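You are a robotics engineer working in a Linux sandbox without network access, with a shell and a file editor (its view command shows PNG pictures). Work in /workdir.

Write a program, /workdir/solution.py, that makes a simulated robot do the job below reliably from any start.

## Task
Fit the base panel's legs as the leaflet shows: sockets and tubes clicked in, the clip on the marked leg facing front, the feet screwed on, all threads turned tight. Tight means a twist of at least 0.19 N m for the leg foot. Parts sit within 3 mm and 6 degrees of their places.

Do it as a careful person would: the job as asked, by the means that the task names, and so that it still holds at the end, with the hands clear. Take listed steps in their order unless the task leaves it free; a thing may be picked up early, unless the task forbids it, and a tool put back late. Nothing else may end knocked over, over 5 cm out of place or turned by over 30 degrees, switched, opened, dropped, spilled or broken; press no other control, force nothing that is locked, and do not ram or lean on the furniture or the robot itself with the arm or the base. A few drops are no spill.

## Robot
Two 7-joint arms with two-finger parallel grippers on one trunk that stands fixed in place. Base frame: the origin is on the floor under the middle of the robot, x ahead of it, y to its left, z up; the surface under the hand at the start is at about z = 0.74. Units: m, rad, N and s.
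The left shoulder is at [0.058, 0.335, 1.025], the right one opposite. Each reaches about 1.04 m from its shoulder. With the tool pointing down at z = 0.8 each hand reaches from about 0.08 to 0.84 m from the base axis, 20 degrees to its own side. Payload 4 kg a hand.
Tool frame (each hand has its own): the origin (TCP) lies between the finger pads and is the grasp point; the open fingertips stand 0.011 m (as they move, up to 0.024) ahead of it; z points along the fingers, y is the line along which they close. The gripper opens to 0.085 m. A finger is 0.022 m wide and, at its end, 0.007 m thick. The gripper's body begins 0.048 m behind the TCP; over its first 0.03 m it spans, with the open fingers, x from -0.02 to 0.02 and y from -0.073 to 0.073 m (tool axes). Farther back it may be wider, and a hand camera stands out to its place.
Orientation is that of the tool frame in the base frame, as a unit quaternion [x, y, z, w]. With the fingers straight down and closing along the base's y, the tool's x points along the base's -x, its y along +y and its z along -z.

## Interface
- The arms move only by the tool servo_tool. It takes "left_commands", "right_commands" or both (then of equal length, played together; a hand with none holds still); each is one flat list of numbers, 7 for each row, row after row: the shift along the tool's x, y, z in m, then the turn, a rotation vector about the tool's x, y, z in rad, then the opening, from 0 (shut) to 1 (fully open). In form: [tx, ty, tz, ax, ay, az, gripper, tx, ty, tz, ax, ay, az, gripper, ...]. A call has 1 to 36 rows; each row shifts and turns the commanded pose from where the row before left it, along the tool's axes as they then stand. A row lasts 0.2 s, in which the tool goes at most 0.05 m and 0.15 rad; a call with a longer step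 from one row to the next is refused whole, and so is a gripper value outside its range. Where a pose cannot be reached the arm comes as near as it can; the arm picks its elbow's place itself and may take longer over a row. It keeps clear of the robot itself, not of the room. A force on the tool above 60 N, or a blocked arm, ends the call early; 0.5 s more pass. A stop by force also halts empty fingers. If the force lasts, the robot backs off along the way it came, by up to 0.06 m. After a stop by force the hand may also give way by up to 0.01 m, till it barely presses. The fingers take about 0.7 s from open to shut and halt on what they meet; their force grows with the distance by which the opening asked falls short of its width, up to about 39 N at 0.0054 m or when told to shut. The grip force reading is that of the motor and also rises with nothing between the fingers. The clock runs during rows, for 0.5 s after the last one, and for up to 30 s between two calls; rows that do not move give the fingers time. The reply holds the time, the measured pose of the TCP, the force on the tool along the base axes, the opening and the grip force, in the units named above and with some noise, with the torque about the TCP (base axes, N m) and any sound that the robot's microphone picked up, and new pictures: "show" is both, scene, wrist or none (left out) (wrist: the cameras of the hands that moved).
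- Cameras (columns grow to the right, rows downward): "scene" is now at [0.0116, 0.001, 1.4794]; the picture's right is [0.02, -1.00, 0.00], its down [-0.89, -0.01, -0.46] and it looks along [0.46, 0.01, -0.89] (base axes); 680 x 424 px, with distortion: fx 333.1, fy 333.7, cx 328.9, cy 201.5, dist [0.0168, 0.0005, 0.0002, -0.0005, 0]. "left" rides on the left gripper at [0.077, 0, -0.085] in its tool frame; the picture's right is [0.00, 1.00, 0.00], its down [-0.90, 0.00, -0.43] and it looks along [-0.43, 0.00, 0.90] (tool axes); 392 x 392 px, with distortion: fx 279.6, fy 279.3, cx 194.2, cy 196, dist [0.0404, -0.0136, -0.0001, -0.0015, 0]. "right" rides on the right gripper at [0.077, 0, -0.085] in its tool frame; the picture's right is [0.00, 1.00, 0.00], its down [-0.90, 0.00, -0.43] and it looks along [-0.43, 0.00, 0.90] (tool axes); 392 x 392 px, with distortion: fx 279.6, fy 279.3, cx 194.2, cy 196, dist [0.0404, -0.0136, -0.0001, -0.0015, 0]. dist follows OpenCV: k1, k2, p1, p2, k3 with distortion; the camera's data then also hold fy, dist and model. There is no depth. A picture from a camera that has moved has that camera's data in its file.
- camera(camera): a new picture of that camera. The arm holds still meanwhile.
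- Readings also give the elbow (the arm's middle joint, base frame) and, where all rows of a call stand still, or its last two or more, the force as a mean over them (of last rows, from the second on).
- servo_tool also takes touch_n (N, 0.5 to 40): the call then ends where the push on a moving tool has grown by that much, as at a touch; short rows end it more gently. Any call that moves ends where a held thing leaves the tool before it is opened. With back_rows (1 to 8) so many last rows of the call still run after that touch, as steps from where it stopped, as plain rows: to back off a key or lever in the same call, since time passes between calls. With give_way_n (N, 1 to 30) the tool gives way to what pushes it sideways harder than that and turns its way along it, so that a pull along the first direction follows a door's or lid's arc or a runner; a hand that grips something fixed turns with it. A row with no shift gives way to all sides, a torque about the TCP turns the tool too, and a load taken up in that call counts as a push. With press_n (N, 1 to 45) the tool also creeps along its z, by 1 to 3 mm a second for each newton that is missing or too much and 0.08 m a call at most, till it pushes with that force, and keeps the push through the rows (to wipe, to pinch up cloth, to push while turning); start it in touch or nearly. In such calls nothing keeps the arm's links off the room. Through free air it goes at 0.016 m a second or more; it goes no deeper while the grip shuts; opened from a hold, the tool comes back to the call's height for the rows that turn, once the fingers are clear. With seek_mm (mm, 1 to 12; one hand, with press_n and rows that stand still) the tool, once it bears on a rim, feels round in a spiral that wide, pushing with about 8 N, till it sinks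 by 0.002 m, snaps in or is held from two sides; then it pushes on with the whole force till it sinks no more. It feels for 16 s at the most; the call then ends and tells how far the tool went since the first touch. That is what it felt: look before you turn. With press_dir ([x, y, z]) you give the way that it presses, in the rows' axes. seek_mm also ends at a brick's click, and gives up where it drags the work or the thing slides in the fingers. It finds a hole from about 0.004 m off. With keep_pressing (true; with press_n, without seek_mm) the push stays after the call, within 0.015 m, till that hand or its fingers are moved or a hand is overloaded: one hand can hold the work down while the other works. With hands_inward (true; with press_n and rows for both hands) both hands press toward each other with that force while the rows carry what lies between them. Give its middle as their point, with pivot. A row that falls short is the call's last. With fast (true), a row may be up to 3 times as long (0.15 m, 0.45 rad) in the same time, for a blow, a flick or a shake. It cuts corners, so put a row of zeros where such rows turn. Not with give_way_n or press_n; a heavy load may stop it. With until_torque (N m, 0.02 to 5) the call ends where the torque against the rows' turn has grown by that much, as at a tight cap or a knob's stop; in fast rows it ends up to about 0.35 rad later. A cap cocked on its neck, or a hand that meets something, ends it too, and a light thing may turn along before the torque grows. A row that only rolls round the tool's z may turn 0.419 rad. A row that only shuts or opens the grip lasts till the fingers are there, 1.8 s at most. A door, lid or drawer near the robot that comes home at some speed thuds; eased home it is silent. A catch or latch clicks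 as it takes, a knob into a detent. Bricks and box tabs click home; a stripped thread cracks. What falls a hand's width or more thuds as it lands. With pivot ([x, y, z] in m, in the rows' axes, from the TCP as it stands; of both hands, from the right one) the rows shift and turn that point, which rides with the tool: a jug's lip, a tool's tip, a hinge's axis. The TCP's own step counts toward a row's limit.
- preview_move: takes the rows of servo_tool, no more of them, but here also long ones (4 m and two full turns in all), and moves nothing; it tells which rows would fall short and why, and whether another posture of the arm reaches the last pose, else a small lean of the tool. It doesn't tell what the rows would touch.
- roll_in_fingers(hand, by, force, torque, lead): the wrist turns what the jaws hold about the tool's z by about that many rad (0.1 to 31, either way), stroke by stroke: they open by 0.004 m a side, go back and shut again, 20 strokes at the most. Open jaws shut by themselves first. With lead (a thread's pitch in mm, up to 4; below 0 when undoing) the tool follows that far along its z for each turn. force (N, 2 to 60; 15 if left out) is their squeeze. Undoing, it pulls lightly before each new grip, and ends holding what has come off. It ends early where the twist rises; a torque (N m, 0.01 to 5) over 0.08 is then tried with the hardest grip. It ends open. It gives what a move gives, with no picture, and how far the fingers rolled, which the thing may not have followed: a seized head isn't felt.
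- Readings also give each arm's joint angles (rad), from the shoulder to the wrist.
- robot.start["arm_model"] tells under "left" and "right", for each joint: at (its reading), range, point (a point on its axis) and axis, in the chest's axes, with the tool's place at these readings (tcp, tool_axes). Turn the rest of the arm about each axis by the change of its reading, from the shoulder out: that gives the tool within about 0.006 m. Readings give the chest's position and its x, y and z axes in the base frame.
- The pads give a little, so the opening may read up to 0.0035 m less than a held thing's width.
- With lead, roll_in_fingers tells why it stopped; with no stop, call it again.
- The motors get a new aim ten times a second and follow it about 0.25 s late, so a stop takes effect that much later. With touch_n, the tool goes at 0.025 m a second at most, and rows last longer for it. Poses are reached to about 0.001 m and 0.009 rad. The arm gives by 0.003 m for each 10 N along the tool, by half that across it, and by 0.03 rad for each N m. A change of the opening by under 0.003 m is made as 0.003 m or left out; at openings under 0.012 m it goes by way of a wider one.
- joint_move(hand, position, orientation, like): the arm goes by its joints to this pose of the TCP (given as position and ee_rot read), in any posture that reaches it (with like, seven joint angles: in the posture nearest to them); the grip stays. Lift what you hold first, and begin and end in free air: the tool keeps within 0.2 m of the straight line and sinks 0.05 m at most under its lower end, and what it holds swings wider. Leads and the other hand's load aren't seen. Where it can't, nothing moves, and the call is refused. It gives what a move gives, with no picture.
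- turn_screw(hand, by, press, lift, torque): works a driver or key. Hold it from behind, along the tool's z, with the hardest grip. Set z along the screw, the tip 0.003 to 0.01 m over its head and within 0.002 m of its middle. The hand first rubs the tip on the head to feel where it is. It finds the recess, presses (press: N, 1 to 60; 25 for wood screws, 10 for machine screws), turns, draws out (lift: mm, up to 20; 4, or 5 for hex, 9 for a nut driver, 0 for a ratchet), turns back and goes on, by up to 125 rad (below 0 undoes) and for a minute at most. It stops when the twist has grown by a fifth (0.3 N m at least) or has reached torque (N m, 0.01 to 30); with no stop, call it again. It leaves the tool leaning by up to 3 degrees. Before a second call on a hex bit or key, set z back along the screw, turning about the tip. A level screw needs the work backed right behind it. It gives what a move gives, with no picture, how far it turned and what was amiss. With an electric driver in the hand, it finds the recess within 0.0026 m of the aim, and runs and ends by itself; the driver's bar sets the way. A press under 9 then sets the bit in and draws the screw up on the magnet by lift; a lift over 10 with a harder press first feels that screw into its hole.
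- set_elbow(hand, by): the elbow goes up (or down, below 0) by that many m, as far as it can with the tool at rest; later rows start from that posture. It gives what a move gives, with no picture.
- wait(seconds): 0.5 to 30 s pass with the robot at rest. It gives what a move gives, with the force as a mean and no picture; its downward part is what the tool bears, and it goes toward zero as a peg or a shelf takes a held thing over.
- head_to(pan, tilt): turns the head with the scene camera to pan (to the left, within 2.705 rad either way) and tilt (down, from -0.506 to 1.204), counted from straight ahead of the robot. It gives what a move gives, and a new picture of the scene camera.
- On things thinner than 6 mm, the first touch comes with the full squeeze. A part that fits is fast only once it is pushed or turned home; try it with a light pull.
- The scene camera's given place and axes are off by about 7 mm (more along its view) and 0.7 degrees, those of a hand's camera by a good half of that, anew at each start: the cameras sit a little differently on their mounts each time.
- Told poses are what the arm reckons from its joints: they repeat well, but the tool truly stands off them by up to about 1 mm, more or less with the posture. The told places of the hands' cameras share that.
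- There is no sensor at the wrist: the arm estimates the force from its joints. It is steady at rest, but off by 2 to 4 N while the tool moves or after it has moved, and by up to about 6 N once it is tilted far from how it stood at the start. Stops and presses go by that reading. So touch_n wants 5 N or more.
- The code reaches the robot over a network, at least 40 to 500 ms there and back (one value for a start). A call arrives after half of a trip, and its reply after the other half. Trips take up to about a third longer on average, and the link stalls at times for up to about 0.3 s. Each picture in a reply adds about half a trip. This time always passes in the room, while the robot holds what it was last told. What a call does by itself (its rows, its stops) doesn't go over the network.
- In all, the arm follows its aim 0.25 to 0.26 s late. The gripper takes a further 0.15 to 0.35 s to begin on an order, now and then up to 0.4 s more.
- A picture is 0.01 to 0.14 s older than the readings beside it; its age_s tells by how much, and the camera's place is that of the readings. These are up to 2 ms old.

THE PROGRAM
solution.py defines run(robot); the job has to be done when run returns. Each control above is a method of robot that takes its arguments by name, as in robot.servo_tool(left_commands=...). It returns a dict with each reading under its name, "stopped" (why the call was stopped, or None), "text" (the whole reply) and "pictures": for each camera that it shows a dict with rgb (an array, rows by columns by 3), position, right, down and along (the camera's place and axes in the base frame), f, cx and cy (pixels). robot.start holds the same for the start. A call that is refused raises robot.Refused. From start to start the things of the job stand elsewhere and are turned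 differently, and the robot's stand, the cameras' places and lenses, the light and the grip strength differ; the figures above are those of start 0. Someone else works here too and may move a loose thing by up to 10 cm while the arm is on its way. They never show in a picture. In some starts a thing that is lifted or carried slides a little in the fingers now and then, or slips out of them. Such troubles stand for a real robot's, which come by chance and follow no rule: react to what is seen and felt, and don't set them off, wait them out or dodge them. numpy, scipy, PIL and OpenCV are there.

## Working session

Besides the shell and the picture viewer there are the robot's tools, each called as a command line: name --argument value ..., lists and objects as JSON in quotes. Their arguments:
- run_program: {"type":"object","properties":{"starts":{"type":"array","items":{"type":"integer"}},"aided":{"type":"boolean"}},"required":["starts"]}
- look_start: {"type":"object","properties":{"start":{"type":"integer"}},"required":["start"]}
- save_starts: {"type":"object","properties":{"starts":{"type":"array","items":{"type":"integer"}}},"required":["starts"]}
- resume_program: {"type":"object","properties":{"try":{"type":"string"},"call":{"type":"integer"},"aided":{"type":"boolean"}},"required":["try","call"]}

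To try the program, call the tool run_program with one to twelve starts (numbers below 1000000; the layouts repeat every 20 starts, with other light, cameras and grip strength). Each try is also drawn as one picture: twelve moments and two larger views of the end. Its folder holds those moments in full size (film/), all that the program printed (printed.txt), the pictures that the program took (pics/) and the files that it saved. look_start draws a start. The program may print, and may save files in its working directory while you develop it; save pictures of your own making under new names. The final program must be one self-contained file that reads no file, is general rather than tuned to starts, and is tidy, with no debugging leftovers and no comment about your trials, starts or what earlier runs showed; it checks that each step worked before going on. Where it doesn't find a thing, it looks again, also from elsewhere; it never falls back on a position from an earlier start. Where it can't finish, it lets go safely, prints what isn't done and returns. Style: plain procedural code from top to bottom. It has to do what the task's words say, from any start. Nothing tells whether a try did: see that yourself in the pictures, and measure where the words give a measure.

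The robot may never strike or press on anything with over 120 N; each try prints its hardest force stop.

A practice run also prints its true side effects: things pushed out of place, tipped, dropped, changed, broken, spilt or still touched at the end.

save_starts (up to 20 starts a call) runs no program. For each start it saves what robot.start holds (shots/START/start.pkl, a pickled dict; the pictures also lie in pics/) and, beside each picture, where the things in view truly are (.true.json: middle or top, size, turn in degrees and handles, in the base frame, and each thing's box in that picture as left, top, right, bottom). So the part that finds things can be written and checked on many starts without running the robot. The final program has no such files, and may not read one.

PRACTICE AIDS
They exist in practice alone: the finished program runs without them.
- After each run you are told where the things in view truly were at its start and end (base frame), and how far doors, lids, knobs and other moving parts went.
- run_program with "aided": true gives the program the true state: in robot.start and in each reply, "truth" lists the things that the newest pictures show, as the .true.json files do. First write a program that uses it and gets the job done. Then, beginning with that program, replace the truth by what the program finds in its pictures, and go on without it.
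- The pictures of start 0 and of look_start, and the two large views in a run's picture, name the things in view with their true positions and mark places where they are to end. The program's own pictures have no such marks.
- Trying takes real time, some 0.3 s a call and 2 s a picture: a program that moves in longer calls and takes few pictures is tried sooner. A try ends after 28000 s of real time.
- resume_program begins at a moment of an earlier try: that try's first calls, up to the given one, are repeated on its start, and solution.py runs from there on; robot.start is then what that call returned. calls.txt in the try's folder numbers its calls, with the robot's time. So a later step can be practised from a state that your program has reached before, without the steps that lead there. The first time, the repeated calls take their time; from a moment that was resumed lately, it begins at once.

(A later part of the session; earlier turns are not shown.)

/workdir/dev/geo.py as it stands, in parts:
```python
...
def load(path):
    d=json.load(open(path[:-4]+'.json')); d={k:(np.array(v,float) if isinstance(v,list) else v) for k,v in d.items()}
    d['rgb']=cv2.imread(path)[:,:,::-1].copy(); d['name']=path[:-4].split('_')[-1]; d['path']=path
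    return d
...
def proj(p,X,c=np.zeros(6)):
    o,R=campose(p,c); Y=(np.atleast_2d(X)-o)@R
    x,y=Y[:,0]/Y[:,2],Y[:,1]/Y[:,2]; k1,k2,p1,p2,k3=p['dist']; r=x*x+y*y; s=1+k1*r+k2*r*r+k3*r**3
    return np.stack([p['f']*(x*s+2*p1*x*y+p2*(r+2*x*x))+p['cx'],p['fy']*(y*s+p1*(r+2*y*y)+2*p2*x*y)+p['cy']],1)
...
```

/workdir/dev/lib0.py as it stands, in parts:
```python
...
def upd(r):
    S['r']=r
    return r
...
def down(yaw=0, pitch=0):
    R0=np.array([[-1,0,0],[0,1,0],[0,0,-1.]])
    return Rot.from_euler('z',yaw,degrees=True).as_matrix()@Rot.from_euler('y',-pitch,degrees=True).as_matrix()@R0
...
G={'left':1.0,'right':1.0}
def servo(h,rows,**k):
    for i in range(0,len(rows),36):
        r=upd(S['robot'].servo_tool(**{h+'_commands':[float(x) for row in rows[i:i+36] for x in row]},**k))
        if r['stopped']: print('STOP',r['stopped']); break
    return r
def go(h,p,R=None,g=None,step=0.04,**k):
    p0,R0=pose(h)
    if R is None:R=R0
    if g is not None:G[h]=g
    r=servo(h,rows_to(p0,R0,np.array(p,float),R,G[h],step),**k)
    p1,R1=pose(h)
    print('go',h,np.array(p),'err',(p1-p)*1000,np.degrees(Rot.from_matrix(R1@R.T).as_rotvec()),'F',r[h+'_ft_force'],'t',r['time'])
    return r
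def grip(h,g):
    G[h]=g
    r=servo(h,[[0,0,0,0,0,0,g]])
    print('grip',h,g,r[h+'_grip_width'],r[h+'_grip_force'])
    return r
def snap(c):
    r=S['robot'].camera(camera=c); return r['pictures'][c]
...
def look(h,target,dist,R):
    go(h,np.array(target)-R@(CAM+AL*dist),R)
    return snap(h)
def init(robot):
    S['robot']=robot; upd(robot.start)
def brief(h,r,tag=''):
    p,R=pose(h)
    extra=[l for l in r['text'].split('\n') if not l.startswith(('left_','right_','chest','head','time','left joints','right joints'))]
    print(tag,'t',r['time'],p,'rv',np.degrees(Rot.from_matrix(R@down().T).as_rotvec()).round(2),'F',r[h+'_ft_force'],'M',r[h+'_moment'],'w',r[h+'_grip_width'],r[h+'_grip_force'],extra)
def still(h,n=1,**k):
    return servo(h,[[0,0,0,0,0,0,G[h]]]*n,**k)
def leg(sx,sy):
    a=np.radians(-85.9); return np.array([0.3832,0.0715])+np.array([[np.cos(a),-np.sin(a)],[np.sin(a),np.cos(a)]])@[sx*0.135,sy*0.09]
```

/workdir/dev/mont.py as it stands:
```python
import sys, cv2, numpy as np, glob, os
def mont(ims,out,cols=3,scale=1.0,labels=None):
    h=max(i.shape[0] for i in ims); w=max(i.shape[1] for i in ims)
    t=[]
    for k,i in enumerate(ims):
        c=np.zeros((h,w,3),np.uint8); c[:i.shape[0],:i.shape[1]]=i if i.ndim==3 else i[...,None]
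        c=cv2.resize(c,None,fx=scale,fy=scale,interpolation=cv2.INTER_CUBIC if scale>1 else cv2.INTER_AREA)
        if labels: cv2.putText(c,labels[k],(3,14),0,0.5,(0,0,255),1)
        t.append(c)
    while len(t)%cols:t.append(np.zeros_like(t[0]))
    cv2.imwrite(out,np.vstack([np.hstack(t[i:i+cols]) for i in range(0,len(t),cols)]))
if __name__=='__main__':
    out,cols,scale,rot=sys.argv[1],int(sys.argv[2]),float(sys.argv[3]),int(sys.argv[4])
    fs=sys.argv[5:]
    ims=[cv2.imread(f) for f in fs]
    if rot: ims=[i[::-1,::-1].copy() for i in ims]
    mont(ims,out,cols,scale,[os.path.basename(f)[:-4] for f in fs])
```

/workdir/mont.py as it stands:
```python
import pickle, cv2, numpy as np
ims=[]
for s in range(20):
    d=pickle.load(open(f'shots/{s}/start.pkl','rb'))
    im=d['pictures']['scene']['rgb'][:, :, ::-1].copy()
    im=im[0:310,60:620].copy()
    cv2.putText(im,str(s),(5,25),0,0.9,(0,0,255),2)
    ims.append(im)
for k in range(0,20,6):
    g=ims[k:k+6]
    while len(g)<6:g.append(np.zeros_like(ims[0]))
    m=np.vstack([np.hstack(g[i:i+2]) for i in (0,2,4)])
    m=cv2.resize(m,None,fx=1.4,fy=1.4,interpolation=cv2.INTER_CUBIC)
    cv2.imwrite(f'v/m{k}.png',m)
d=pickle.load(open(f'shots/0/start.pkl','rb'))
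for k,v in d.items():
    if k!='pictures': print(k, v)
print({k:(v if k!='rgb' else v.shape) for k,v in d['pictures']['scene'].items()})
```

run_program --starts '[0]' --aided true

```text
start 0: the program ran to its end; ended at 73 s after 57 calls; force stops 0; side effects: none; picture: runs/005_start0/film.png
truly, at the start (base frame, m): unit base panel middle [0.384, 0.072, 0.749], turned -86.0 degrees; leg clip middle [0.534, 0.505, 0.751], turned -115.0 degrees; leg socket middle [0.301, 0.47, 0.761], turned -115.0 degrees; leg tube middle [0.549, 0.351, 0.79], turned -97.0 degrees; leg foot middle [0.302, -0.178, 0.767], turned -90.0 degrees; leg socket middle [0.266, 0.393, 0.761], turned -115.0 degrees; leg tube middle [0.49, -0.204, 0.756], turned -145.0 degrees; leg foot middle [0.37, -0.377, 0.764], turned -56.0 degrees; leg socket middle [0.379, 0.434, 0.761], turned -115.0 degrees; leg tube middle [0.503, 0.415, 0.756], turned 176.0 degrees; leg foot middle [0.245, -0.331, 0.764], turned -104.0 degrees; leg socket middle [0.343, 0.357, 0.761], turned -115.0 degrees; leg tube middle [0.485, -0.347, 0.756], turned 102.0 degrees; leg foot middle [0.387, -0.263, 0.767], turned -90.0 degrees; leaflet middle [0.68, 0.058, 0.873], turned -96.0 degrees; foot board middle [0.345, -0.22, 0.752], turned -90.0 degrees
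truly, at the end (base frame, m): unit base panel middle [0.384, 0.072, 0.749], turned -86.0 degrees; leg clip middle [0.534, 0.505, 0.751], turned -115.0 degrees; leg socket middle [0.301, 0.47, 0.761], turned -115.0 degrees; leg tube middle [0.284, 0.2, 0.813], turned -63.0 degrees; leg foot middle [0.302, -0.178, 0.767], turned -90.0 degrees; leg socket middle [0.266, 0.393, 0.761], turned -115.0 degrees; leg tube middle [0.49, -0.204, 0.756], turned -145.0 degrees; leg foot middle [0.37, -0.377, 0.764], turned -56.0 degrees; leg socket middle [0.284, 0.2, 0.767], turned -86.0 degrees; leg tube middle [0.503, 0.415, 0.756], turned 176.0 degrees; leg foot middle [0.245, -0.331, 0.764], turned -104.0 degrees; leg socket middle [0.343, 0.357, 0.761], turned -115.0 degrees; leg tube middle [0.485, -0.347, 0.756], turned 102.0 degrees; leg foot middle [0.387, -0.263, 0.767], turned -90.0 degrees; socket board middle [0.322, 0.413, 0.746], turned -115.0 degrees; foot board middle [0.345, -0.22, 0.752], turned -90.0 degrees
13] F [-3.7, 3.1, 39.5] M [-0.1, -0.14, 0.07] w 0.0422 38.8 []
still t 37.9 [0.2841 0.2001 0.7854] rv [-0.13  0.   94.21] F [-3.6, 3.1, 39.9] M [-0.08, -0.11, 0.07] w 0.0422 39.3 []
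grip left 0.8 0.0676 0.2
still t 40.7 [0.284  0.2002 0.7854] rv [-0.13  0.   94.21] F [-2.7, 0.7, 1.1] M [-0.19, -0.45, 0.01] w 0.0676 0.1 []
go left [0.2838 0.1997 0.92  ] err [ -0.4782  -0.2197 -12.4   ] [-0.0723 -0.2459  0.0342] F [-1.7, 1.1, -2.6] t 42.1
go left [0.549 0.351 0.92 ] err [ 1.  -2.  -0.1] [ 0.1411  0.2137 -0.5671] F [-3.4, 1.2, -1.1] t 44.6
go left [0.549 0.351 0.85 ] err [-0.1 -0.3  0. ] [0.1985 0.1146 0.0015] F [-0.8, -1.1, -2.4] t 45.8
go left [0.549 0.351 0.83 ] err [0.5 0.4 0. ] [-0.3131  0.0839  0.0015] F [-0.8, -1.0, 1.1] t 47.4
grip left 0 0.0327 37.1
go left [0.549 0.351 0.96 ] err [-0.3 -0.7 -0.2] [0. 0. 0.] F [-1.8, -1.0, -3.3] t 51.2
go left [0.2838 0.1997 0.96  ] err [-0.0782 -0.3197 -1.1   ] [ 0.3356 -0.3124 -0.1278] F [-1.0, -0.4, -4.0] t 53.5
go left [0.2838 0.1997 0.89  ] err [-0.4782 -0.3197 -0.2   ] [-0.0897  0.2401  0.3581] F [-1.0, -0.1, -1.3] t 54.7
go left [0.2838 0.1997 0.882 ] err [ 0.4218 -0.5197  0.3   ] [-0.0781 -0.0839 -0.1278] F [-1.6, -1.0, -0.8] t 55.9
STOP stopped in row 11 (left hand): the force on the tool changed by as much as was asked; the commanded pose now lies on the row's line, as far along as the tool got
go left [0.2838 0.1997 0.845 ] err [ 0.7218 -0.4197  9.4   ] [-0.0723 -0.2459 -0.1278] F [-1.2, 2.3, 0.5] t 59.0
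touch t 59.0 [0.2845 0.1993 0.8544] rv [-0.26 -0.13 93.97] F [-1.2, 2.3, 0.5] M [-0.26, -0.16, 0.16] w 0.0327 37.4 ["stopped in row 11 (left hand): the force on the tool changed by as much as was asked; the commanded pose now lies on the row's line, as far along as the tool got"]
p10 t 61.2 [0.2845 0.1992 0.8542] rv [-0.13 -0.13 93.97] F [-2.4, 3.2, 9.5] M [-0.22, -0.09, 0.15] w 0.0327 37.5 []
p20 t 63.4 [0.2846 0.1993 0.8541] rv [-0.13  0.   93.89] F [-3.7, 1.9, 19.3] M [-0.1, 0.01, 0.14] w 0.0327 37.8 []
p30 t 65.6 [0.2842 0.1994 0.8533] rv [-0.26 -0.26 93.89] F [-7.0, 5.0, 28.5] M [-0.15, -0.32, 0.14] w 0.0327 37.2 ['heard: snap']
p40 t 67.8 [0.2842 0.1995 0.8528] rv [-0.26 -0.26 93.89] F [-8.2, 6.1, 39.3] M [-0.11, -0.29, 0.12] w 0.0327 37.4 []
still t 68.8 [0.2842 0.1995 0.8528] rv [-0.13 -0.26 93.89] F [-8.1, 6.2, 39.3] M [-0.11, -0.29, 0.13] w 0.0327 37.5 []
grip left 0.8 0.0688 0.0
go left [0.2838 0.1997 0.96  ] err [  0.7218  -0.6197 -12.8   ] [-0.0116  0.3239  0.3581] F [-1.1, -0.9, -3.3] t 72.4
```

```bash
cd /workdir; cat runs/005_start0/printed.txt
```

```text
go left [0.379 0.434 0.9  ] err [-0.3  0.2  0.4] [-0.0966 -0.0616  0.0918] F [-2.1, 0.2, -2.4] t 2.4
still t 3.4 [0.3787 0.434  0.9004] rv [ 0.  0. 65.] F [-2.2, 0.2, -2.0] M [0.02, -0.27, -0.24] w 0.0642 0.0 []
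still t 4.4 [0.3787 0.434  0.9004] rv [ 0.  0. 65.] F [-2.1, 0.1, -1.9] M [0.03, -0.26, -0.24] w 0.0642 0.1 []
still t 5.4 [0.3787 0.434  0.9004] rv [ 0.  0. 65.] F [-2.1, 0.1, -2.2] M [0.02, -0.25, -0.25] w 0.0642 0.0 []
0.0003 t 6.2 [0.3787 0.434  0.9004] rv [ 0.  0. 65.] F [-2.2, 0.1, -2.0] M [0.04, -0.28, -0.24] w 0.0642 0.0 []
0.0003 t 7.0 [0.3787 0.434  0.9004] rv [ 0.  0. 65.] F [-2.0, 0.0, -2.1] M [0.03, -0.26, -0.24] w 0.0642 0.1 []
0.0003 t 7.8 [0.3787 0.434  0.8994] rv [ 0.  0. 65.] F [-2.6, 1.3, -1.8] M [-0.13, -0.33, -0.18] w 0.0642 0.1 []
0.0003 t 8.6 [0.3788 0.434  0.8995] rv [ 0.  0. 65.] F [-2.5, 1.3, -1.8] M [-0.11, -0.32, -0.18] w 0.0642 0.1 []
-0.0003 t 9.4 [0.3788 0.434  0.8995] rv [ 0.  0. 65.] F [-2.6, 1.3, -1.8] M [-0.12, -0.32, -0.17] w 0.0642 0.1 []
-0.0003 t 10.2 [0.3788 0.434  0.8995] rv [ 0.  0. 65.] F [-2.5, 1.2, -1.7] M [-0.1, -0.29, -0.17] w 0.0642 0.0 []
-0.0003 t 11.0 [0.3789 0.4342 0.9005] rv [ 0.  0. 65.] F [-2.2, 0.4, -2.2] M [0.0, -0.23, -0.19] w 0.0642 0.1 []
-0.0003 t 11.8 [0.3788 0.4341 0.9004] rv [ 0.  0. 65.] F [-2.1, 0.5, -2.1] M [0.0, -0.22, -0.2] w 0.0642 0.1 []
go left [0.379 0.434 0.9  ] err [-0.2  0.1  0.4] [ 0.      0.     -0.0049] F [-2.1, 0.5, -2.2] t 12.6
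go left [0.379 0.434 0.9  ] err [ 0.9  0.1 -0.8] [ 0.      0.     -0.0049] F [-3.2, 0.3, -1.9] t 13.4
go left [0.379 0.434 0.9  ] err [-0.6  0.1  0.5] [ 0.      0.     -0.0049] F [-2.9, -0.3, -3.3] t 14.2
go left [0.379 0.434 0.8  ] err [-0.6 -0.3 -0.3] [-0.1583  0.0351 -0.0049] F [-0.1, 0.6, -0.4] t 15.6
go left [0.379 0.434 0.783] err [0.5 0.3 0. ] [ 0.      0.     -0.1631] F [-0.1, -0.5, 1.1] t 17.0
grip left 0 0.0422 38.8
go left [0.379 0.434 0.8  ] err [-0.3  0.2 -0.3] [-0.0964 -0.0618  0.0613] F [-2.1, -1.5, -2.8] t 20.3
go left [0.379 0.434 0.88 ] err [ 0.4 -0.9  0.6] [ 0.0967  0.062  -0.158 ] F [-3.1, -0.7, -3.5] t 21.6
go left [0.2838 0.1997 0.88  ] err [ 0.0218 -0.4197  0.2   ] [-0.3179 -0.1735  0.1122] F [-0.9, -0.5, -0.5] t 23.8
go left [0.2838 0.1997 0.81  ] err [ 0.5218  0.2803 -0.2   ] [ 0.2457 -0.0722  0.1122] F [-1.1, 0.0, 0.7] t 24.8
go left [0.2838 0.1997 0.803 ] err [0.0218 0.2803 0.3   ] [-0.1792  0.4798  0.1122] F [-0.7, 1.9, 0.0] t 26.0
STOP stopped in row 7 (left hand): the force on the tool changed by as much as was asked; the commanded pose now lies on the row's line, as far along as the tool got
go left [0.2838 0.1997 0.785 ] err [-0.0782  0.5803  5.9   ] [-0.1619 -0.0058  0.1122] F [-1.5, -0.4, 0.0] t 28.1
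touch t 28.1 [0.2837 0.2003 0.7909] rv [-0.13  0.13 94.21] F [-1.5, -0.4, 0.0] M [0.07, -0.36, -0.04] w 0.0422 38.1 ["stopped in row 7 (left hand): the force on the tool changed by as much as was asked; the commanded pose now lies on the row's line, as far along as the tool got"]
p10 t 30.3 [0.2838 0.2003 0.7908] rv [ 0.    0.   94.21] F [-2.4, -0.1, 9.4] M [0.15, -0.3, -0.03] w 0.0422 38.6 []
p20 t 32.5 [0.284  0.2003 0.7907] rv [ 0.   -0.13 94.13] F [-3.0, 1.1, 19.0] M [0.13, -0.24, -0.03] w 0.0422 38.8 []
p30 t 34.7 [0.2839 0.2001 0.7872] rv [-0.13 -0.13 94.21] F [-3.3, 3.2, 28.5] M [0.06, -0.38, -0.03] w 0.0422 38.3 ['heard: snap']
p40 t 36.9 [0.2841 0.2001 0.7854] rv [-0.13  0.   94.13] F [-3.7, 3.1, 39.5] M [-0.1, -0.14, 0.07] w 0.0422 38.8 []
still t 37.9 [0.2841 0.2001 0.7854] rv [-0.13  0.   94.21] F [-3.6, 3.1, 39.9] M [-0.08, -0.11, 0.07] w 0.0422 39.3 []
grip left 0.8 0.0676 0.2
still t 40.7 [0.284  0.2002 0.7854] rv [-0.13  0.   94.21] F [-2.7, 0.7, 1.1] M [-0.19, -0.45, 0.01] w 0.0676 0.1 []
go left [0.2838 0.1997 0.92  ] err [ -0.4782  -0.2197 -12.4   ] [-0.0723 -0.2459  0.0342] F [-1.7, 1.1, -2.6] t 42.1
go left [0.549 0.351 0.92 ] err [ 1.  -2.  -0.1] [ 0.1411  0.2137 -0.5671] F [-3.4, 1.2, -1.1] t 44.6
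go left [0.549 0.351 0.85 ] err [-0.1 -0.3  0. ] [0.1985 0.1146 0.0015] F [-0.8, -1.1, -2.4] t 45.8
go left [0.549 0.351 0.83 ] err [0.5 0.4 0. ] [-0.3131  0.0839  0.0015] F [-0.8, -1.0, 1.1] t 47.4
grip left 0 0.0327 37.1
go left [0.549 0.351 0.96 ] err [-0.3 -0.7 -0.2] [0. 0. 0.] F [-1.8, -1.0, -3.3] t 51.2
go left [0.2838 0.1997 0.96  ] err [-0.0782 -0.3197 -1.1   ] [ 0.3356 -0.3124 -0.1278] F [-1.0, -0.4, -4.0] t 53.5
go left [0.2838 0.1997 0.89  ] err [-0.4782 -0.3197 -0.2   ] [-0.0897  0.2401  0.3581] F [-1.0, -0.1, -1.3] t 54.7
go left [0.2838 0.1997 0.882 ] err [ 0.4218 -0.5197  0.3   ] [-0.0781 -0.0839 -0.1278] F [-1.6, -1.0, -0.8] t 55.9
STOP stopped in row 11 (left hand): the force on the tool changed by as much as was asked; the commanded pose now lies on the row's line, as far along as the tool got
go left [0.2838 0.1997 0.845 ] err [ 0.7218 -0.4197  9.4   ] [-0.0723 -0.2459 -0.1278] F [-1.2, 2.3, 0.5] t 59.0
touch t 59.0 [0.2845 0.1993 0.8544] rv [-0.26 -0.13 93.97] F [-1.2, 2.3, 0.5] M [-0.26, -0.16, 0.16] w 0.0327 37.4 ["stopped in row 11 (left hand): the force on the tool changed by as much as was asked; the commanded pose now lies on the row's line, as far along as the tool got"]
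p10 t 61.2 [0.2845 0.1992 0.8542] rv [-0.13 -0.13 93.97] F [-2.4, 3.2, 9.5] M [-0.22, -0.09, 0.15] w 0.0327 37.5 []
p20 t 63.4 [0.2846 0.1993 0.8541] rv [-0.13  0.   93.89] F [-3.7, 1.9, 19.3] M [-0.1, 0.01, 0.14] w 0.0327 37.8 []
p30 t 65.6 [0.2842 0.1994 0.8533] rv [-0.26 -0.26 93.89] F [-7.0, 5.0, 28.5] M [-0.15, -0.32, 0.14] w 0.0327 37.2 ['heard: snap']
p40 t 67.8 [0.2842 0.1995 0.8528] rv [-0.26 -0.26 93.89] F [-8.2, 6.1, 39.3] M [-0.11, -0.29, 0.12] w 0.0327 37.4 []
still t 68.8 [0.2842 0.1995 0.8528] rv [-0.13 -0.26 93.89] F [-8.1, 6.2, 39.3] M [-0.11, -0.29, 0.13] w 0.0327 37.5 []
grip left 0.8 0.0688 0.0
go left [0.2838 0.1997 0.96  ] err [  0.7218  -0.6197 -12.8   ] [-0.0116  0.3239  0.3581] F [-1.1, -0.9, -3.3] t 72.4
```

```bash
cd /workdir; cat > dev/ortho.py <<'E'
import sys; sys.path.insert(0,'dev')
from geo import *
from mont import mont
x=np.load('dev/cal0.npy'); C={'left':x[4:10],'right':x[10:16]}
def ortho(p,o,u,v,half=0.045,res=0.00015,gain=1.0):
    t=np.arange(-half,half,res); a,b=np.meshgrid(t,t)
    X=np.array(o)+a.reshape(-1,1)*u-b.reshape(-1,1)*v
    uv=proj(p,X,C[p['name']]).astype(np.float32).reshape(len(t),len(t),2)
    im=cv2.remap(p['rgb'][:,:,::-1].copy(),uv,None,cv2.INTER_CUBIC)
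    im=(255*(im/255.)**(1/gain)).astype(np.uint8)
    ov=im.copy()
    for k in np.arange(-0.1,0.1,0.01):
        j=int(round((k+half)/res)); c=(0,255,0) if abs(k)>1e-6 else (0,0,255)
        cv2.line(ov,(j,0),(j,len(t)),c,1); cv2.line(ov,(0,j),(len(t),j),c,1)
    return cv2.addWeighted(im,0.7,ov,0.3,0)
def ax(deg): 
    a=np.radians(deg); return np.array([np.cos(a),np.sin(a),0]),np.array([-np.sin(a),np.cos(a),0])
if __name__=='__main__':
    P=lambda n:load(f'runs/{n}.png')
    ims=[ortho(P('003_start0/pics/024_left'),[0.5335,0.505,0.762],*ax(-115)),
    ortho(P('003_start0/pics/026_left'),[0.5335,0.505,0.762],*ax(-115)),
    ortho(P('003_start0/pics/031_left'),[0.5335,0.505,0.762],*ax(-115)),
    ortho(P('003_start0/pics/029_left'),[0.343,0.357,0.78],*ax(-115),gain=1.8),
    ortho(P('003_start0/pics/031_left'),[0.549,0.351,0.84],*ax(-115),gain=1.8),
    ortho(P('003_start0/pics/031_left'),[0.503,0.415,0.7565],*ax(176),half=0.06,res=0.0002,gain=1.8),
    ortho(P('003_start0/pics/036_right'),[0.370,-0.377,0.764],np.array([0,-1.,0]),np.array([0,0,1.]),gain=1.8),
    ortho(P('004_start0/pics/054_right'),[0.399,0.1,0.93],np.array([1,0.,0]),np.array([0,0,1.]),gain=1.8),
    ortho(P('004_start0/pics/056_right'),[0.40,0.1,0.93],np.array([1,0.,0]),np.array([0,0,1.]),gain=1.8),
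    ]
    mont(ims,'v/a.png',3)
E
python3 dev/ortho.py
```

```text
(no output)
```

View /workdir/v/a.png

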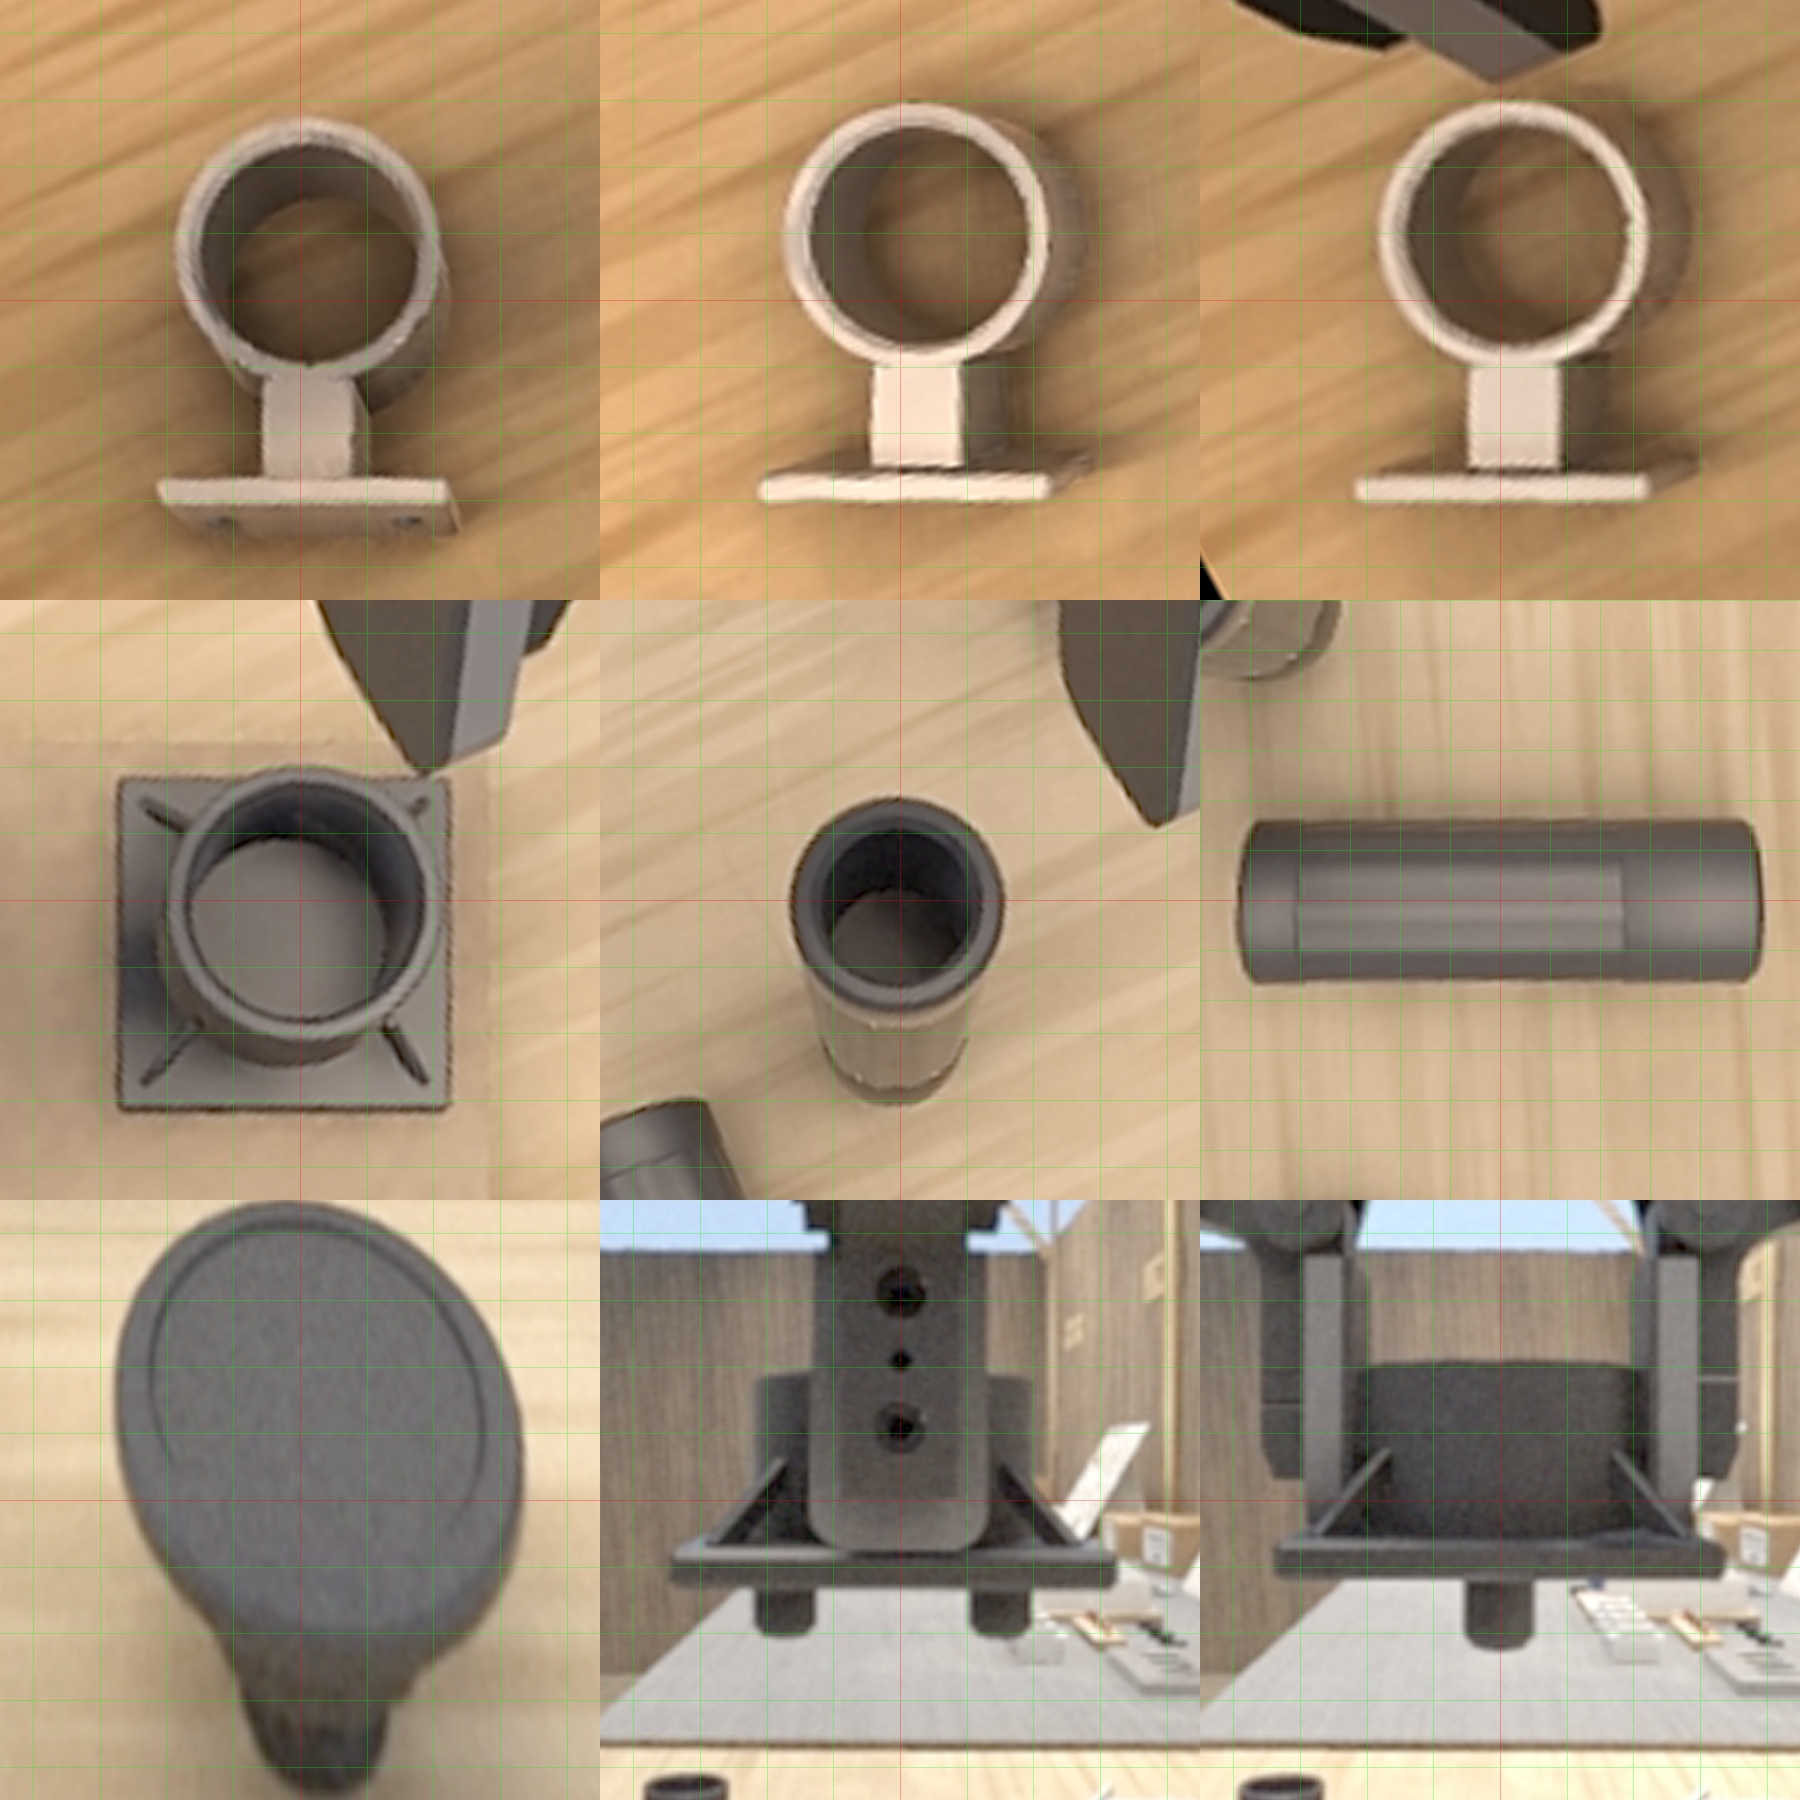

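```bash
cd /workdir; tail -3 runs/005_start0/calls.txt; cat dev/lib0.py > solution.py; cat >> solution.py <<'E'
def run(robot):
    init(robot)
    if 'left_position' not in robot.start: upd(robot.wait(seconds=0.5))
    h='left'; G[h]=0.8
    L=leg(-1,-1); R=down(94.1)
    a=np.radians(-115); u=np.array([np.cos(a),np.sin(a)]); v=np.array([-u[1],u[0]])
    C=np.array([0.5335,0.505])+u*0.0015+v*0.0095
    go(h,[*C,0.96],down(155))
    go(h,[*C,0.85],down(155));snap(h)
    go(h,[*C,0.78],down(155))
    go(h,[*C,0.764],down(155),step=0.005)
    grip(h,0)
    snap(h)
    go(h,[*C,0.96])
    R=down(184.1)
    go(h,[*L,0.96],R)
    snap(h)
    Rr=Rot.from_euler('z',90,degrees=True).as_matrix()@down(0,55)
    r=robot.joint_move(hand='right',position=[0.284,-0.05,0.95],orientation=Rot.from_matrix(Rr).as_quat().tolist()); upd(r)
    look('right',[*L,0.85],0.2,Rr)
    go(h,[*L,0.90],R)
    go(h,[*L,0.892],R,step=0.003)
    snap(h);snap('right')
    brief(h,go(h,[*L,0.80],R,step=0.003,touch_n=6),'touch')
    snap('right')
    brief(h,still(h,8,press_n=10),'p10')
    snap('right')
    brief(h,still(h,8,press_n=20),'p20')
    snap('right')
E
```

```text
55 71.2 s servo_tool
56 72.4 s servo_tool
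57 72.5 s camera
```

resume_program --try "005_start0" --call 56 --aided true

```text
start 0: the program ran to its end; ended at 111 s after 23 calls; force stops 0; side effects: lg tube0 is still touched; lg clip is still touched; picture: runs/006_start0/film.png
truly, at the start (base frame, m): unit base panel middle [0.384, 0.072, 0.749], turned -86.0 degrees; leg clip middle [0.534, 0.505, 0.751], turned -115.0 degrees; leg socket middle [0.301, 0.47, 0.761], turned -115.0 degrees; leg tube middle [0.549, 0.351, 0.79], turned -97.0 degrees; leg foot middle [0.302, -0.178, 0.767], turned -90.0 degrees; leg socket middle [0.266, 0.393, 0.761], turned -115.0 degrees; leg tube middle [0.49, -0.204, 0.756], turned -145.0 degrees; leg foot middle [0.37, -0.377, 0.764], turned -56.0 degrees; leg socket middle [0.379, 0.434, 0.761], turned -115.0 degrees; leg tube middle [0.503, 0.415, 0.756], turned 176.0 degrees; leg foot middle [0.245, -0.331, 0.764], turned -104.0 degrees; leg socket middle [0.343, 0.357, 0.761], turned -115.0 degrees; leg tube middle [0.485, -0.347, 0.756], turned 102.0 degrees; leg foot middle [0.387, -0.263, 0.767], turned -90.0 degrees; leaflet middle [0.68, 0.058, 0.873], turned -96.0 degrees; foot board middle [0.345, -0.22, 0.752], turned -90.0 degrees
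truly, at the end (base frame, m): unit base panel middle [0.384, 0.072, 0.749], turned -86.0 degrees; leg clip middle [0.275, 0.2, 0.806], turned -92.0 degrees; leg socket middle [0.301, 0.47, 0.761], turned -115.0 degrees; leg tube middle [0.284, 0.2, 0.813], turned -63.0 degrees; leg foot middle [0.302, -0.178, 0.767], turned -90.0 degrees; leg socket middle [0.266, 0.393, 0.761], turned -115.0 degrees; leg tube middle [0.49, -0.204, 0.756], turned -145.0 degrees; leg foot middle [0.37, -0.377, 0.764], turned -56.0 degrees; leg socket middle [0.284, 0.2, 0.767], turned -86.0 degrees; leg tube middle [0.503, 0.415, 0.756], turned 176.0 degrees; leg foot middle [0.245, -0.331, 0.764], turned -104.0 degrees; leg socket middle [0.343, 0.357, 0.761], turned -115.0 degrees; leg tube middle [0.485, -0.347, 0.756], turned 102.0 degrees; leg foot middle [0.387, -0.263, 0.767], turned -90.0 degrees; socket board middle [0.322, 0.413, 0.746], turned -115.0 degrees; foot board middle [0.345, -0.22, 0.752], turned -90.0 degrees
go left [0.5415 0.4996 0.96  ] err [ 0.924  -0.4257 -0.1   ] [-0.0375  0.3605 -0.07  ] F [-3.0, 2.2, -1.1] t 75.8
go left [0.5415 0.4996 0.85  ] err [ 0.024   0.2743 -0.4   ] [-0.0496 -0.2237 -0.1819] F [-0.6, -0.9, -2.2] t 77.1
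go left [0.5415 0.4996 0.78  ] err [ 0.524  -0.0257 -1.1   ] [ 0.0623 -0.2485 -0.1819] F [-1.9, 1.4, -3.0] t 79.0
go left [0.5415 0.4996 0.764 ] err [-0.576   0.1743  0.6   ] [0.0744 0.3356 0.2903] F [-1.7, 2.2, 1.3] t 80.2
grip left 0 0.0407 38.7
go left [0.5415 0.4996 0.96  ] err [ 0.324  -0.1257 -1.1   ] [0. 0. 0.] F [-2.7, 1.5, -3.0] t 84.6
go left [0.2838 0.1997 0.96  ] err [-0.9782  0.8803 -0.7   ] [-0.2291 -0.0082 -0.0869] F [-2.2, -0.7, -1.7] t 87.4
go right [0.2838 0.1162 0.8972] err [-0.2782 -0.7344  0.7987] [-0.0224  0.3218  0.2589] F [-0.9, 0.7, 0.1] t 95.9
go left [0.2838 0.1997 0.9   ] err [ 0.3218 -0.0197 -0.4   ] [ 0.0041 -0.1146 -0.0869] F [-0.1, -0.3, -0.6] t 97.2
go left [0.2838 0.1997 0.892 ] err [ 0.1218 -0.1197  1.8   ] [ 0.0041 -0.1146 -0.0869] F [-1.8, -0.1, 0.1] t 99.2
STOP stopped in row 28 (left hand): the force on the tool changed by as much as was asked; the commanded pose now lies on the row's line, as far along as the tool got
go left [0.2838 0.1997 0.8   ] err [ 0.1218  0.0803 20.4   ] [ 0.0041 -0.1146  0.0276] F [-3.4, -0.1, -0.6] t 105.6
touch t 105.6 [0.2839 0.1998 0.8204] rv [   0.18   -0.   -175.87] F [-3.4, -0.1, -0.6] M [0.06, -0.4, -0.11] w 0.0407 37.6 ["stopped in row 28 (left hand): the force on the tool changed by as much as was asked; the commanded pose now lies on the row's line, as far along as the tool got"]
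p10 t 108.0 [0.2842 0.1997 0.8196] rv [   0.35   -0.   -175.87] F [-4.3, 0.5, 8.2] M [0.05, -0.34, -0.11] w 0.0407 37.9 []
p20 t 110.3 [0.2841 0.1996 0.8195] rv [   0.35   -0.   -175.99] F [-5.4, 1.7, 20.3] M [0.06, -0.27, -0.11] w 0.0407 37.5 []
```

```bash
cd /workdir; python3 dev/mont.py v/a.png 4 1.2 1 $(ls runs/006_start0/pics/*_left.png runs/006_start0/pics/*_right.png | grep -v 000_ | sort | tail -8); tail -3 runs/006_start0/calls.txt
```

```text
77 108.1 s camera
78 110.3 s servo_tool
79 110.4 s camera
```

View /workdir/v/a.png

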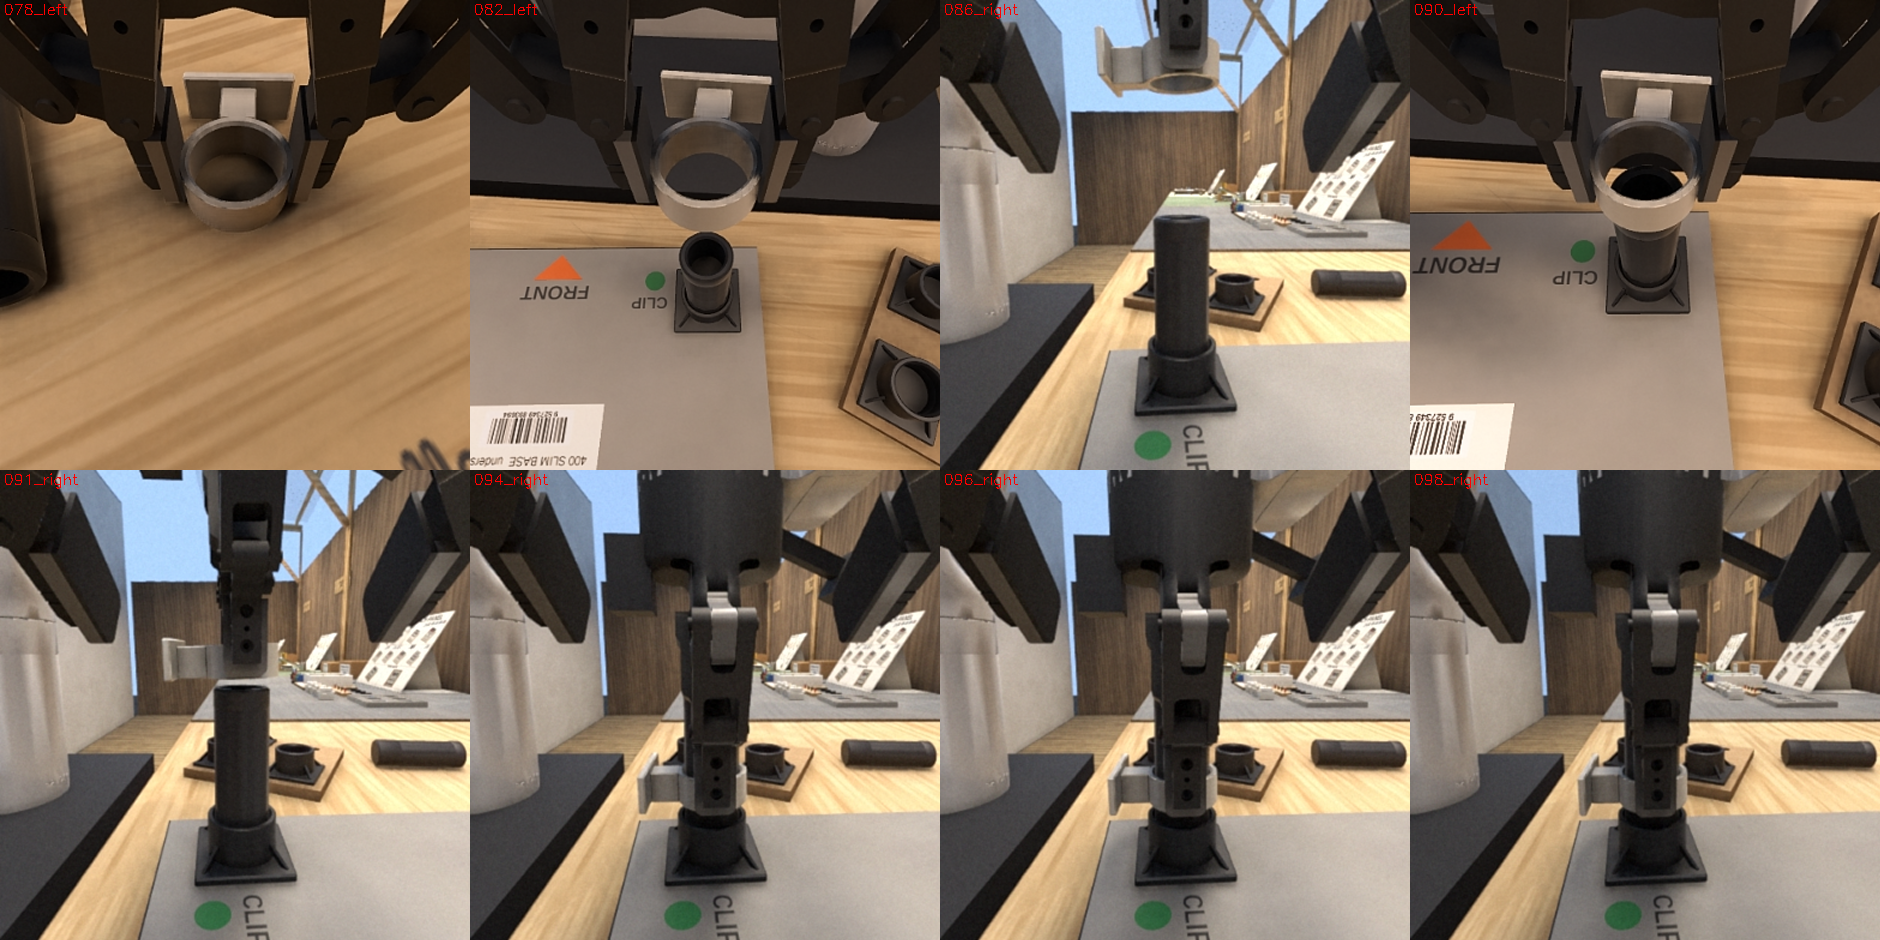

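```bash
cd /workdir; cat dev/lib0.py > solution.py; cat >> solution.py <<'E'
def tr(r,names):
    for t in r.get('truth',{}).get('things',[]) if isinstance(r.get('truth'),dict) else r.get('truth',[]):
        if t['name'] in names and abs(t['centre'][1]-0.2)<0.04: print('   ',t)
def run(robot):
    init(robot)
    h='left'; G[h]=0.0
    L=leg(-1,-1); R=down(184.1)
    brief(h,servo(h,[[0,0,-0.007,0,0,0,0]]))
    brief(h,servo(h,[[0,0,0,0,0,-0.1,0]]))
    tr(robot.camera(camera='right'),['leg clip'])
    brief(h,grip(h,0.6))
    tr(robot.camera(camera='right'),['leg clip'])
    go(h,[*L,0.96],R)
    tr(robot.camera(camera='right'),['leg clip'])
    go(h,[0.3,0.4,1.0],down(90),1)
    h='right'
    go(h,[0.3,0.0,1.0])
    r=robot.joint_move(hand='right',position=[0.37,-0.25,0.98],orientation=Rot.from_matrix(down(-90)).as_quat().tolist()); upd(r)
    Rl=Rot.from_euler('z',-90,degrees=True).as_matrix()@down(0,55)
    r=robot.joint_move(hand='left',position=[0.3,0.35,1.0],orientation=Rot.from_matrix(Rl).as_quat().tolist()); upd(r)
    look('left',[*L,0.88],0.21,Rl)
    F=[0.370,-0.377]
    go(h,[*F,0.9],down(-90));snap(h)
    go(h,[*F,0.80],down(-90))
    go(h,[*F,0.783],down(-90),step=0.005)
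    grip(h,0);snap(h)
    go(h,[*F,1.0],down(-90))
    R=down(-90)
    go(h,[*L,1.0],R);snap(h)
    go(h,[*L,0.93],R)
    go(h,[*L,0.915],R,step=0.003);snap(h);snap('left')
    brief(h,go(h,[*L,0.87],R,step=0.003,touch_n=6),'touch')
    tr(robot.camera(camera='left'),['leg foot'])
    brief(h,still(h,8,press_n=8),'p8')
    tr(robot.camera(camera='left'),['leg foot'])
    for i in range(3):
        r=upd(robot.roll_in_fingers(hand=h,by=6.28,force=20,torque=0.3,lead=2.0)); brief(h,r,'roll')
        tr(robot.camera(camera='left'),['leg foot'])
E
```

```text
(no output)
```

resume_program --try "006_start0" --call 78 --aided true

```text
start 0: the program ran to its end; ended at 242 s after 36 calls; force stops 0; side effects: none; picture: runs/007_start0/film.png
truly, at the start (base frame, m): unit base panel middle [0.384, 0.072, 0.749], turned -86.0 degrees; leg clip middle [0.534, 0.505, 0.751], turned -115.0 degrees; leg socket middle [0.301, 0.47, 0.761], turned -115.0 degrees; leg tube middle [0.549, 0.351, 0.79], turned -97.0 degrees; leg foot middle [0.302, -0.178, 0.767], turned -90.0 degrees; leg socket middle [0.266, 0.393, 0.761], turned -115.0 degrees; leg tube middle [0.49, -0.204, 0.756], turned -145.0 degrees; leg foot middle [0.37, -0.377, 0.764], turned -56.0 degrees; leg socket middle [0.379, 0.434, 0.761], turned -115.0 degrees; leg tube middle [0.503, 0.415, 0.756], turned 176.0 degrees; leg foot middle [0.245, -0.331, 0.764], turned -104.0 degrees; leg socket middle [0.343, 0.357, 0.761], turned -115.0 degrees; leg tube middle [0.485, -0.347, 0.756], turned 102.0 degrees; leg foot middle [0.387, -0.263, 0.767], turned -90.0 degrees; leaflet middle [0.68, 0.058, 0.873], turned -96.0 degrees; foot board middle [0.345, -0.22, 0.752], turned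 -90.0 degrees
truly, at the end (base frame, m): unit base panel middle [0.384, 0.072, 0.749], turned -86.0 degrees; leg clip middle [0.274, 0.198, 0.797], turned -83.0 degrees; leg socket middle [0.301, 0.47, 0.761], turned -115.0 degrees; leg tube middle [0.284, 0.2, 0.813], turned -63.0 degrees; leg foot middle [0.302, -0.178, 0.767], turned -90.0 degrees; leg socket middle [0.266, 0.393, 0.761], turned -115.0 degrees; leg tube middle [0.49, -0.204, 0.756], turned -145.0 degrees; leg foot middle [0.284, 0.2, 0.869], turned -59.0 degrees; leg socket middle [0.284, 0.2, 0.767], turned -86.0 degrees; leg tube middle [0.503, 0.415, 0.756], turned 176.0 degrees; leg foot middle [0.245, -0.331, 0.764], turned -104.0 degrees; leg socket middle [0.343, 0.357, 0.761], turned -115.0 degrees; leg tube middle [0.485, -0.347, 0.756], turned 102.0 degrees; leg foot middle [0.387, -0.263, 0.767], turned -90.0 degrees; socket board middle [0.322, 0.413, 0.746], turned -115.0 degrees; leaflet middle [0.68, 0.058, 0.873], turned -96.0 degrees
] err [-0.2  1.  -0.2] [ 0.081   0.2429 -0.081 ] F [-1.9, -0.6, -0.2] t 137.4
go right [ 0.37  -0.377  0.783] err [ 0.9 -0.4  0.8] [ 0.081   0.2429 -0.081 ] F [0.3, -0.4, -0.5] t 138.8
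grip right 0 0.0578 38.6
go right [ 0.37  -0.377  1.   ] err [ 0.2 -0.1  0.6] [ 0.  0. -0.] F [-0.4, -0.9, -0.6] t 142.8
go right [0.2838 0.1997 1.    ] err [-1.6782  0.7803 -1.6   ] [0.     0.     0.1621] F [0.2, 0.5, -1.6] t 146.8
go right [0.2838 0.1997 0.93  ] err [ 0.5218 -0.3197  0.6   ] [0.    0.    0.081] F [0.2, 0.3, -0.1] t 147.9
go right [0.2838 0.1997 0.915 ] err [-0.0782  0.3803  0.    ] [-0.162 -0.     0.081] F [0.2, -0.3, -1.1] t 149.7
STOP stopped in row 7 (right hand): the force on the tool changed by as much as was asked; the commanded pose now lies on the row's line, as far along as the tool got
go right [0.2838 0.1997 0.87  ] err [-0.5782 -0.2197 32.    ] [-0.162  -0.3239 -0.4049] F [-0.9, -2.0, -0.5] t 152.0
touch t 152.0 [0.2832 0.1995 0.902 ] rv [  0.13  -0.38 -90.4 ] F [-0.9, -2.0, -0.5] M [0.05, -0.26, -0.13] w 0.0574 38.5 ["stopped in row 7 (right hand): the force on the tool changed by as much as was asked; the commanded pose now lies on the row's line, as far along as the tool got"]
    {'name': 'leg foot', 'centre': [0.283, 0.201, 0.885], 'size': [0.058, 0.058, 0.048], 'yaw': -60.0, 'tilt': 1, 'foot_top_z': [0.861, 0.91]}
p8 t 154.4 [0.2836 0.2001 0.901 ] rv [  0.13  -0.38 -90.4 ] F [-0.6, -2.2, 7.4] M [-0.11, -0.15, -0.01] w 0.0574 37.4 []
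    {'name': 'leg foot', 'centre': [0.284, 0.2, 0.881], 'size': [0.058, 0.058, 0.048], 'yaw': -60.0, 'tilt': 0, 'foot_top_z': [0.857, 0.905]}
roll t 177.3 [0.2836 0.1988 0.8991] rv [ 0.38  0.38 89.92] F [0.4, -1.7, -0.4] M [0.34, 0.2, -0.05] w 0.0707 0.0 ['fingers rolled: 6.283', 'strokes: 3']
    {'name': 'leg foot', 'centre': [0.284, 0.2, 0.877], 'size': [0.058, 0.058, 0.048], 'yaw': -60.0, 'tilt': 0, 'foot_top_z': [0.853, 0.901]}
roll t 209.5 [0.284  0.2    0.8969] rv [ 0.76  0.38 89.67] F [0.1, -1.1, 0.2] M [0.06, 0.05, 0.02] w 0.0707 0.0 ['fingers rolled: 6.283', 'strokes: 3']
    {'name': 'leg foot', 'centre': [0.284, 0.2, 0.873], 'size': [0.058, 0.058, 0.048], 'yaw': -60.0, 'tilt': 0, 'foot_top_z': [0.849, 0.897]}
roll t 241.7 [0.2842 0.1983 0.8949] rv [ 0.25 -0.51 90.16] F [0.1, -0.4, 0.4] M [0.1, 0.06, -0.07] w 0.0707 0.1 ['fingers rolled: 6.283', 'strokes: 3']
    {'name': 'leg foot', 'centre': [0.284, 0.2, 0.869], 'size': [0.058, 0.058, 0.048], 'yaw': -59.0, 'tilt': 0, 'foot_top_z': [0.845, 0.893]}
```

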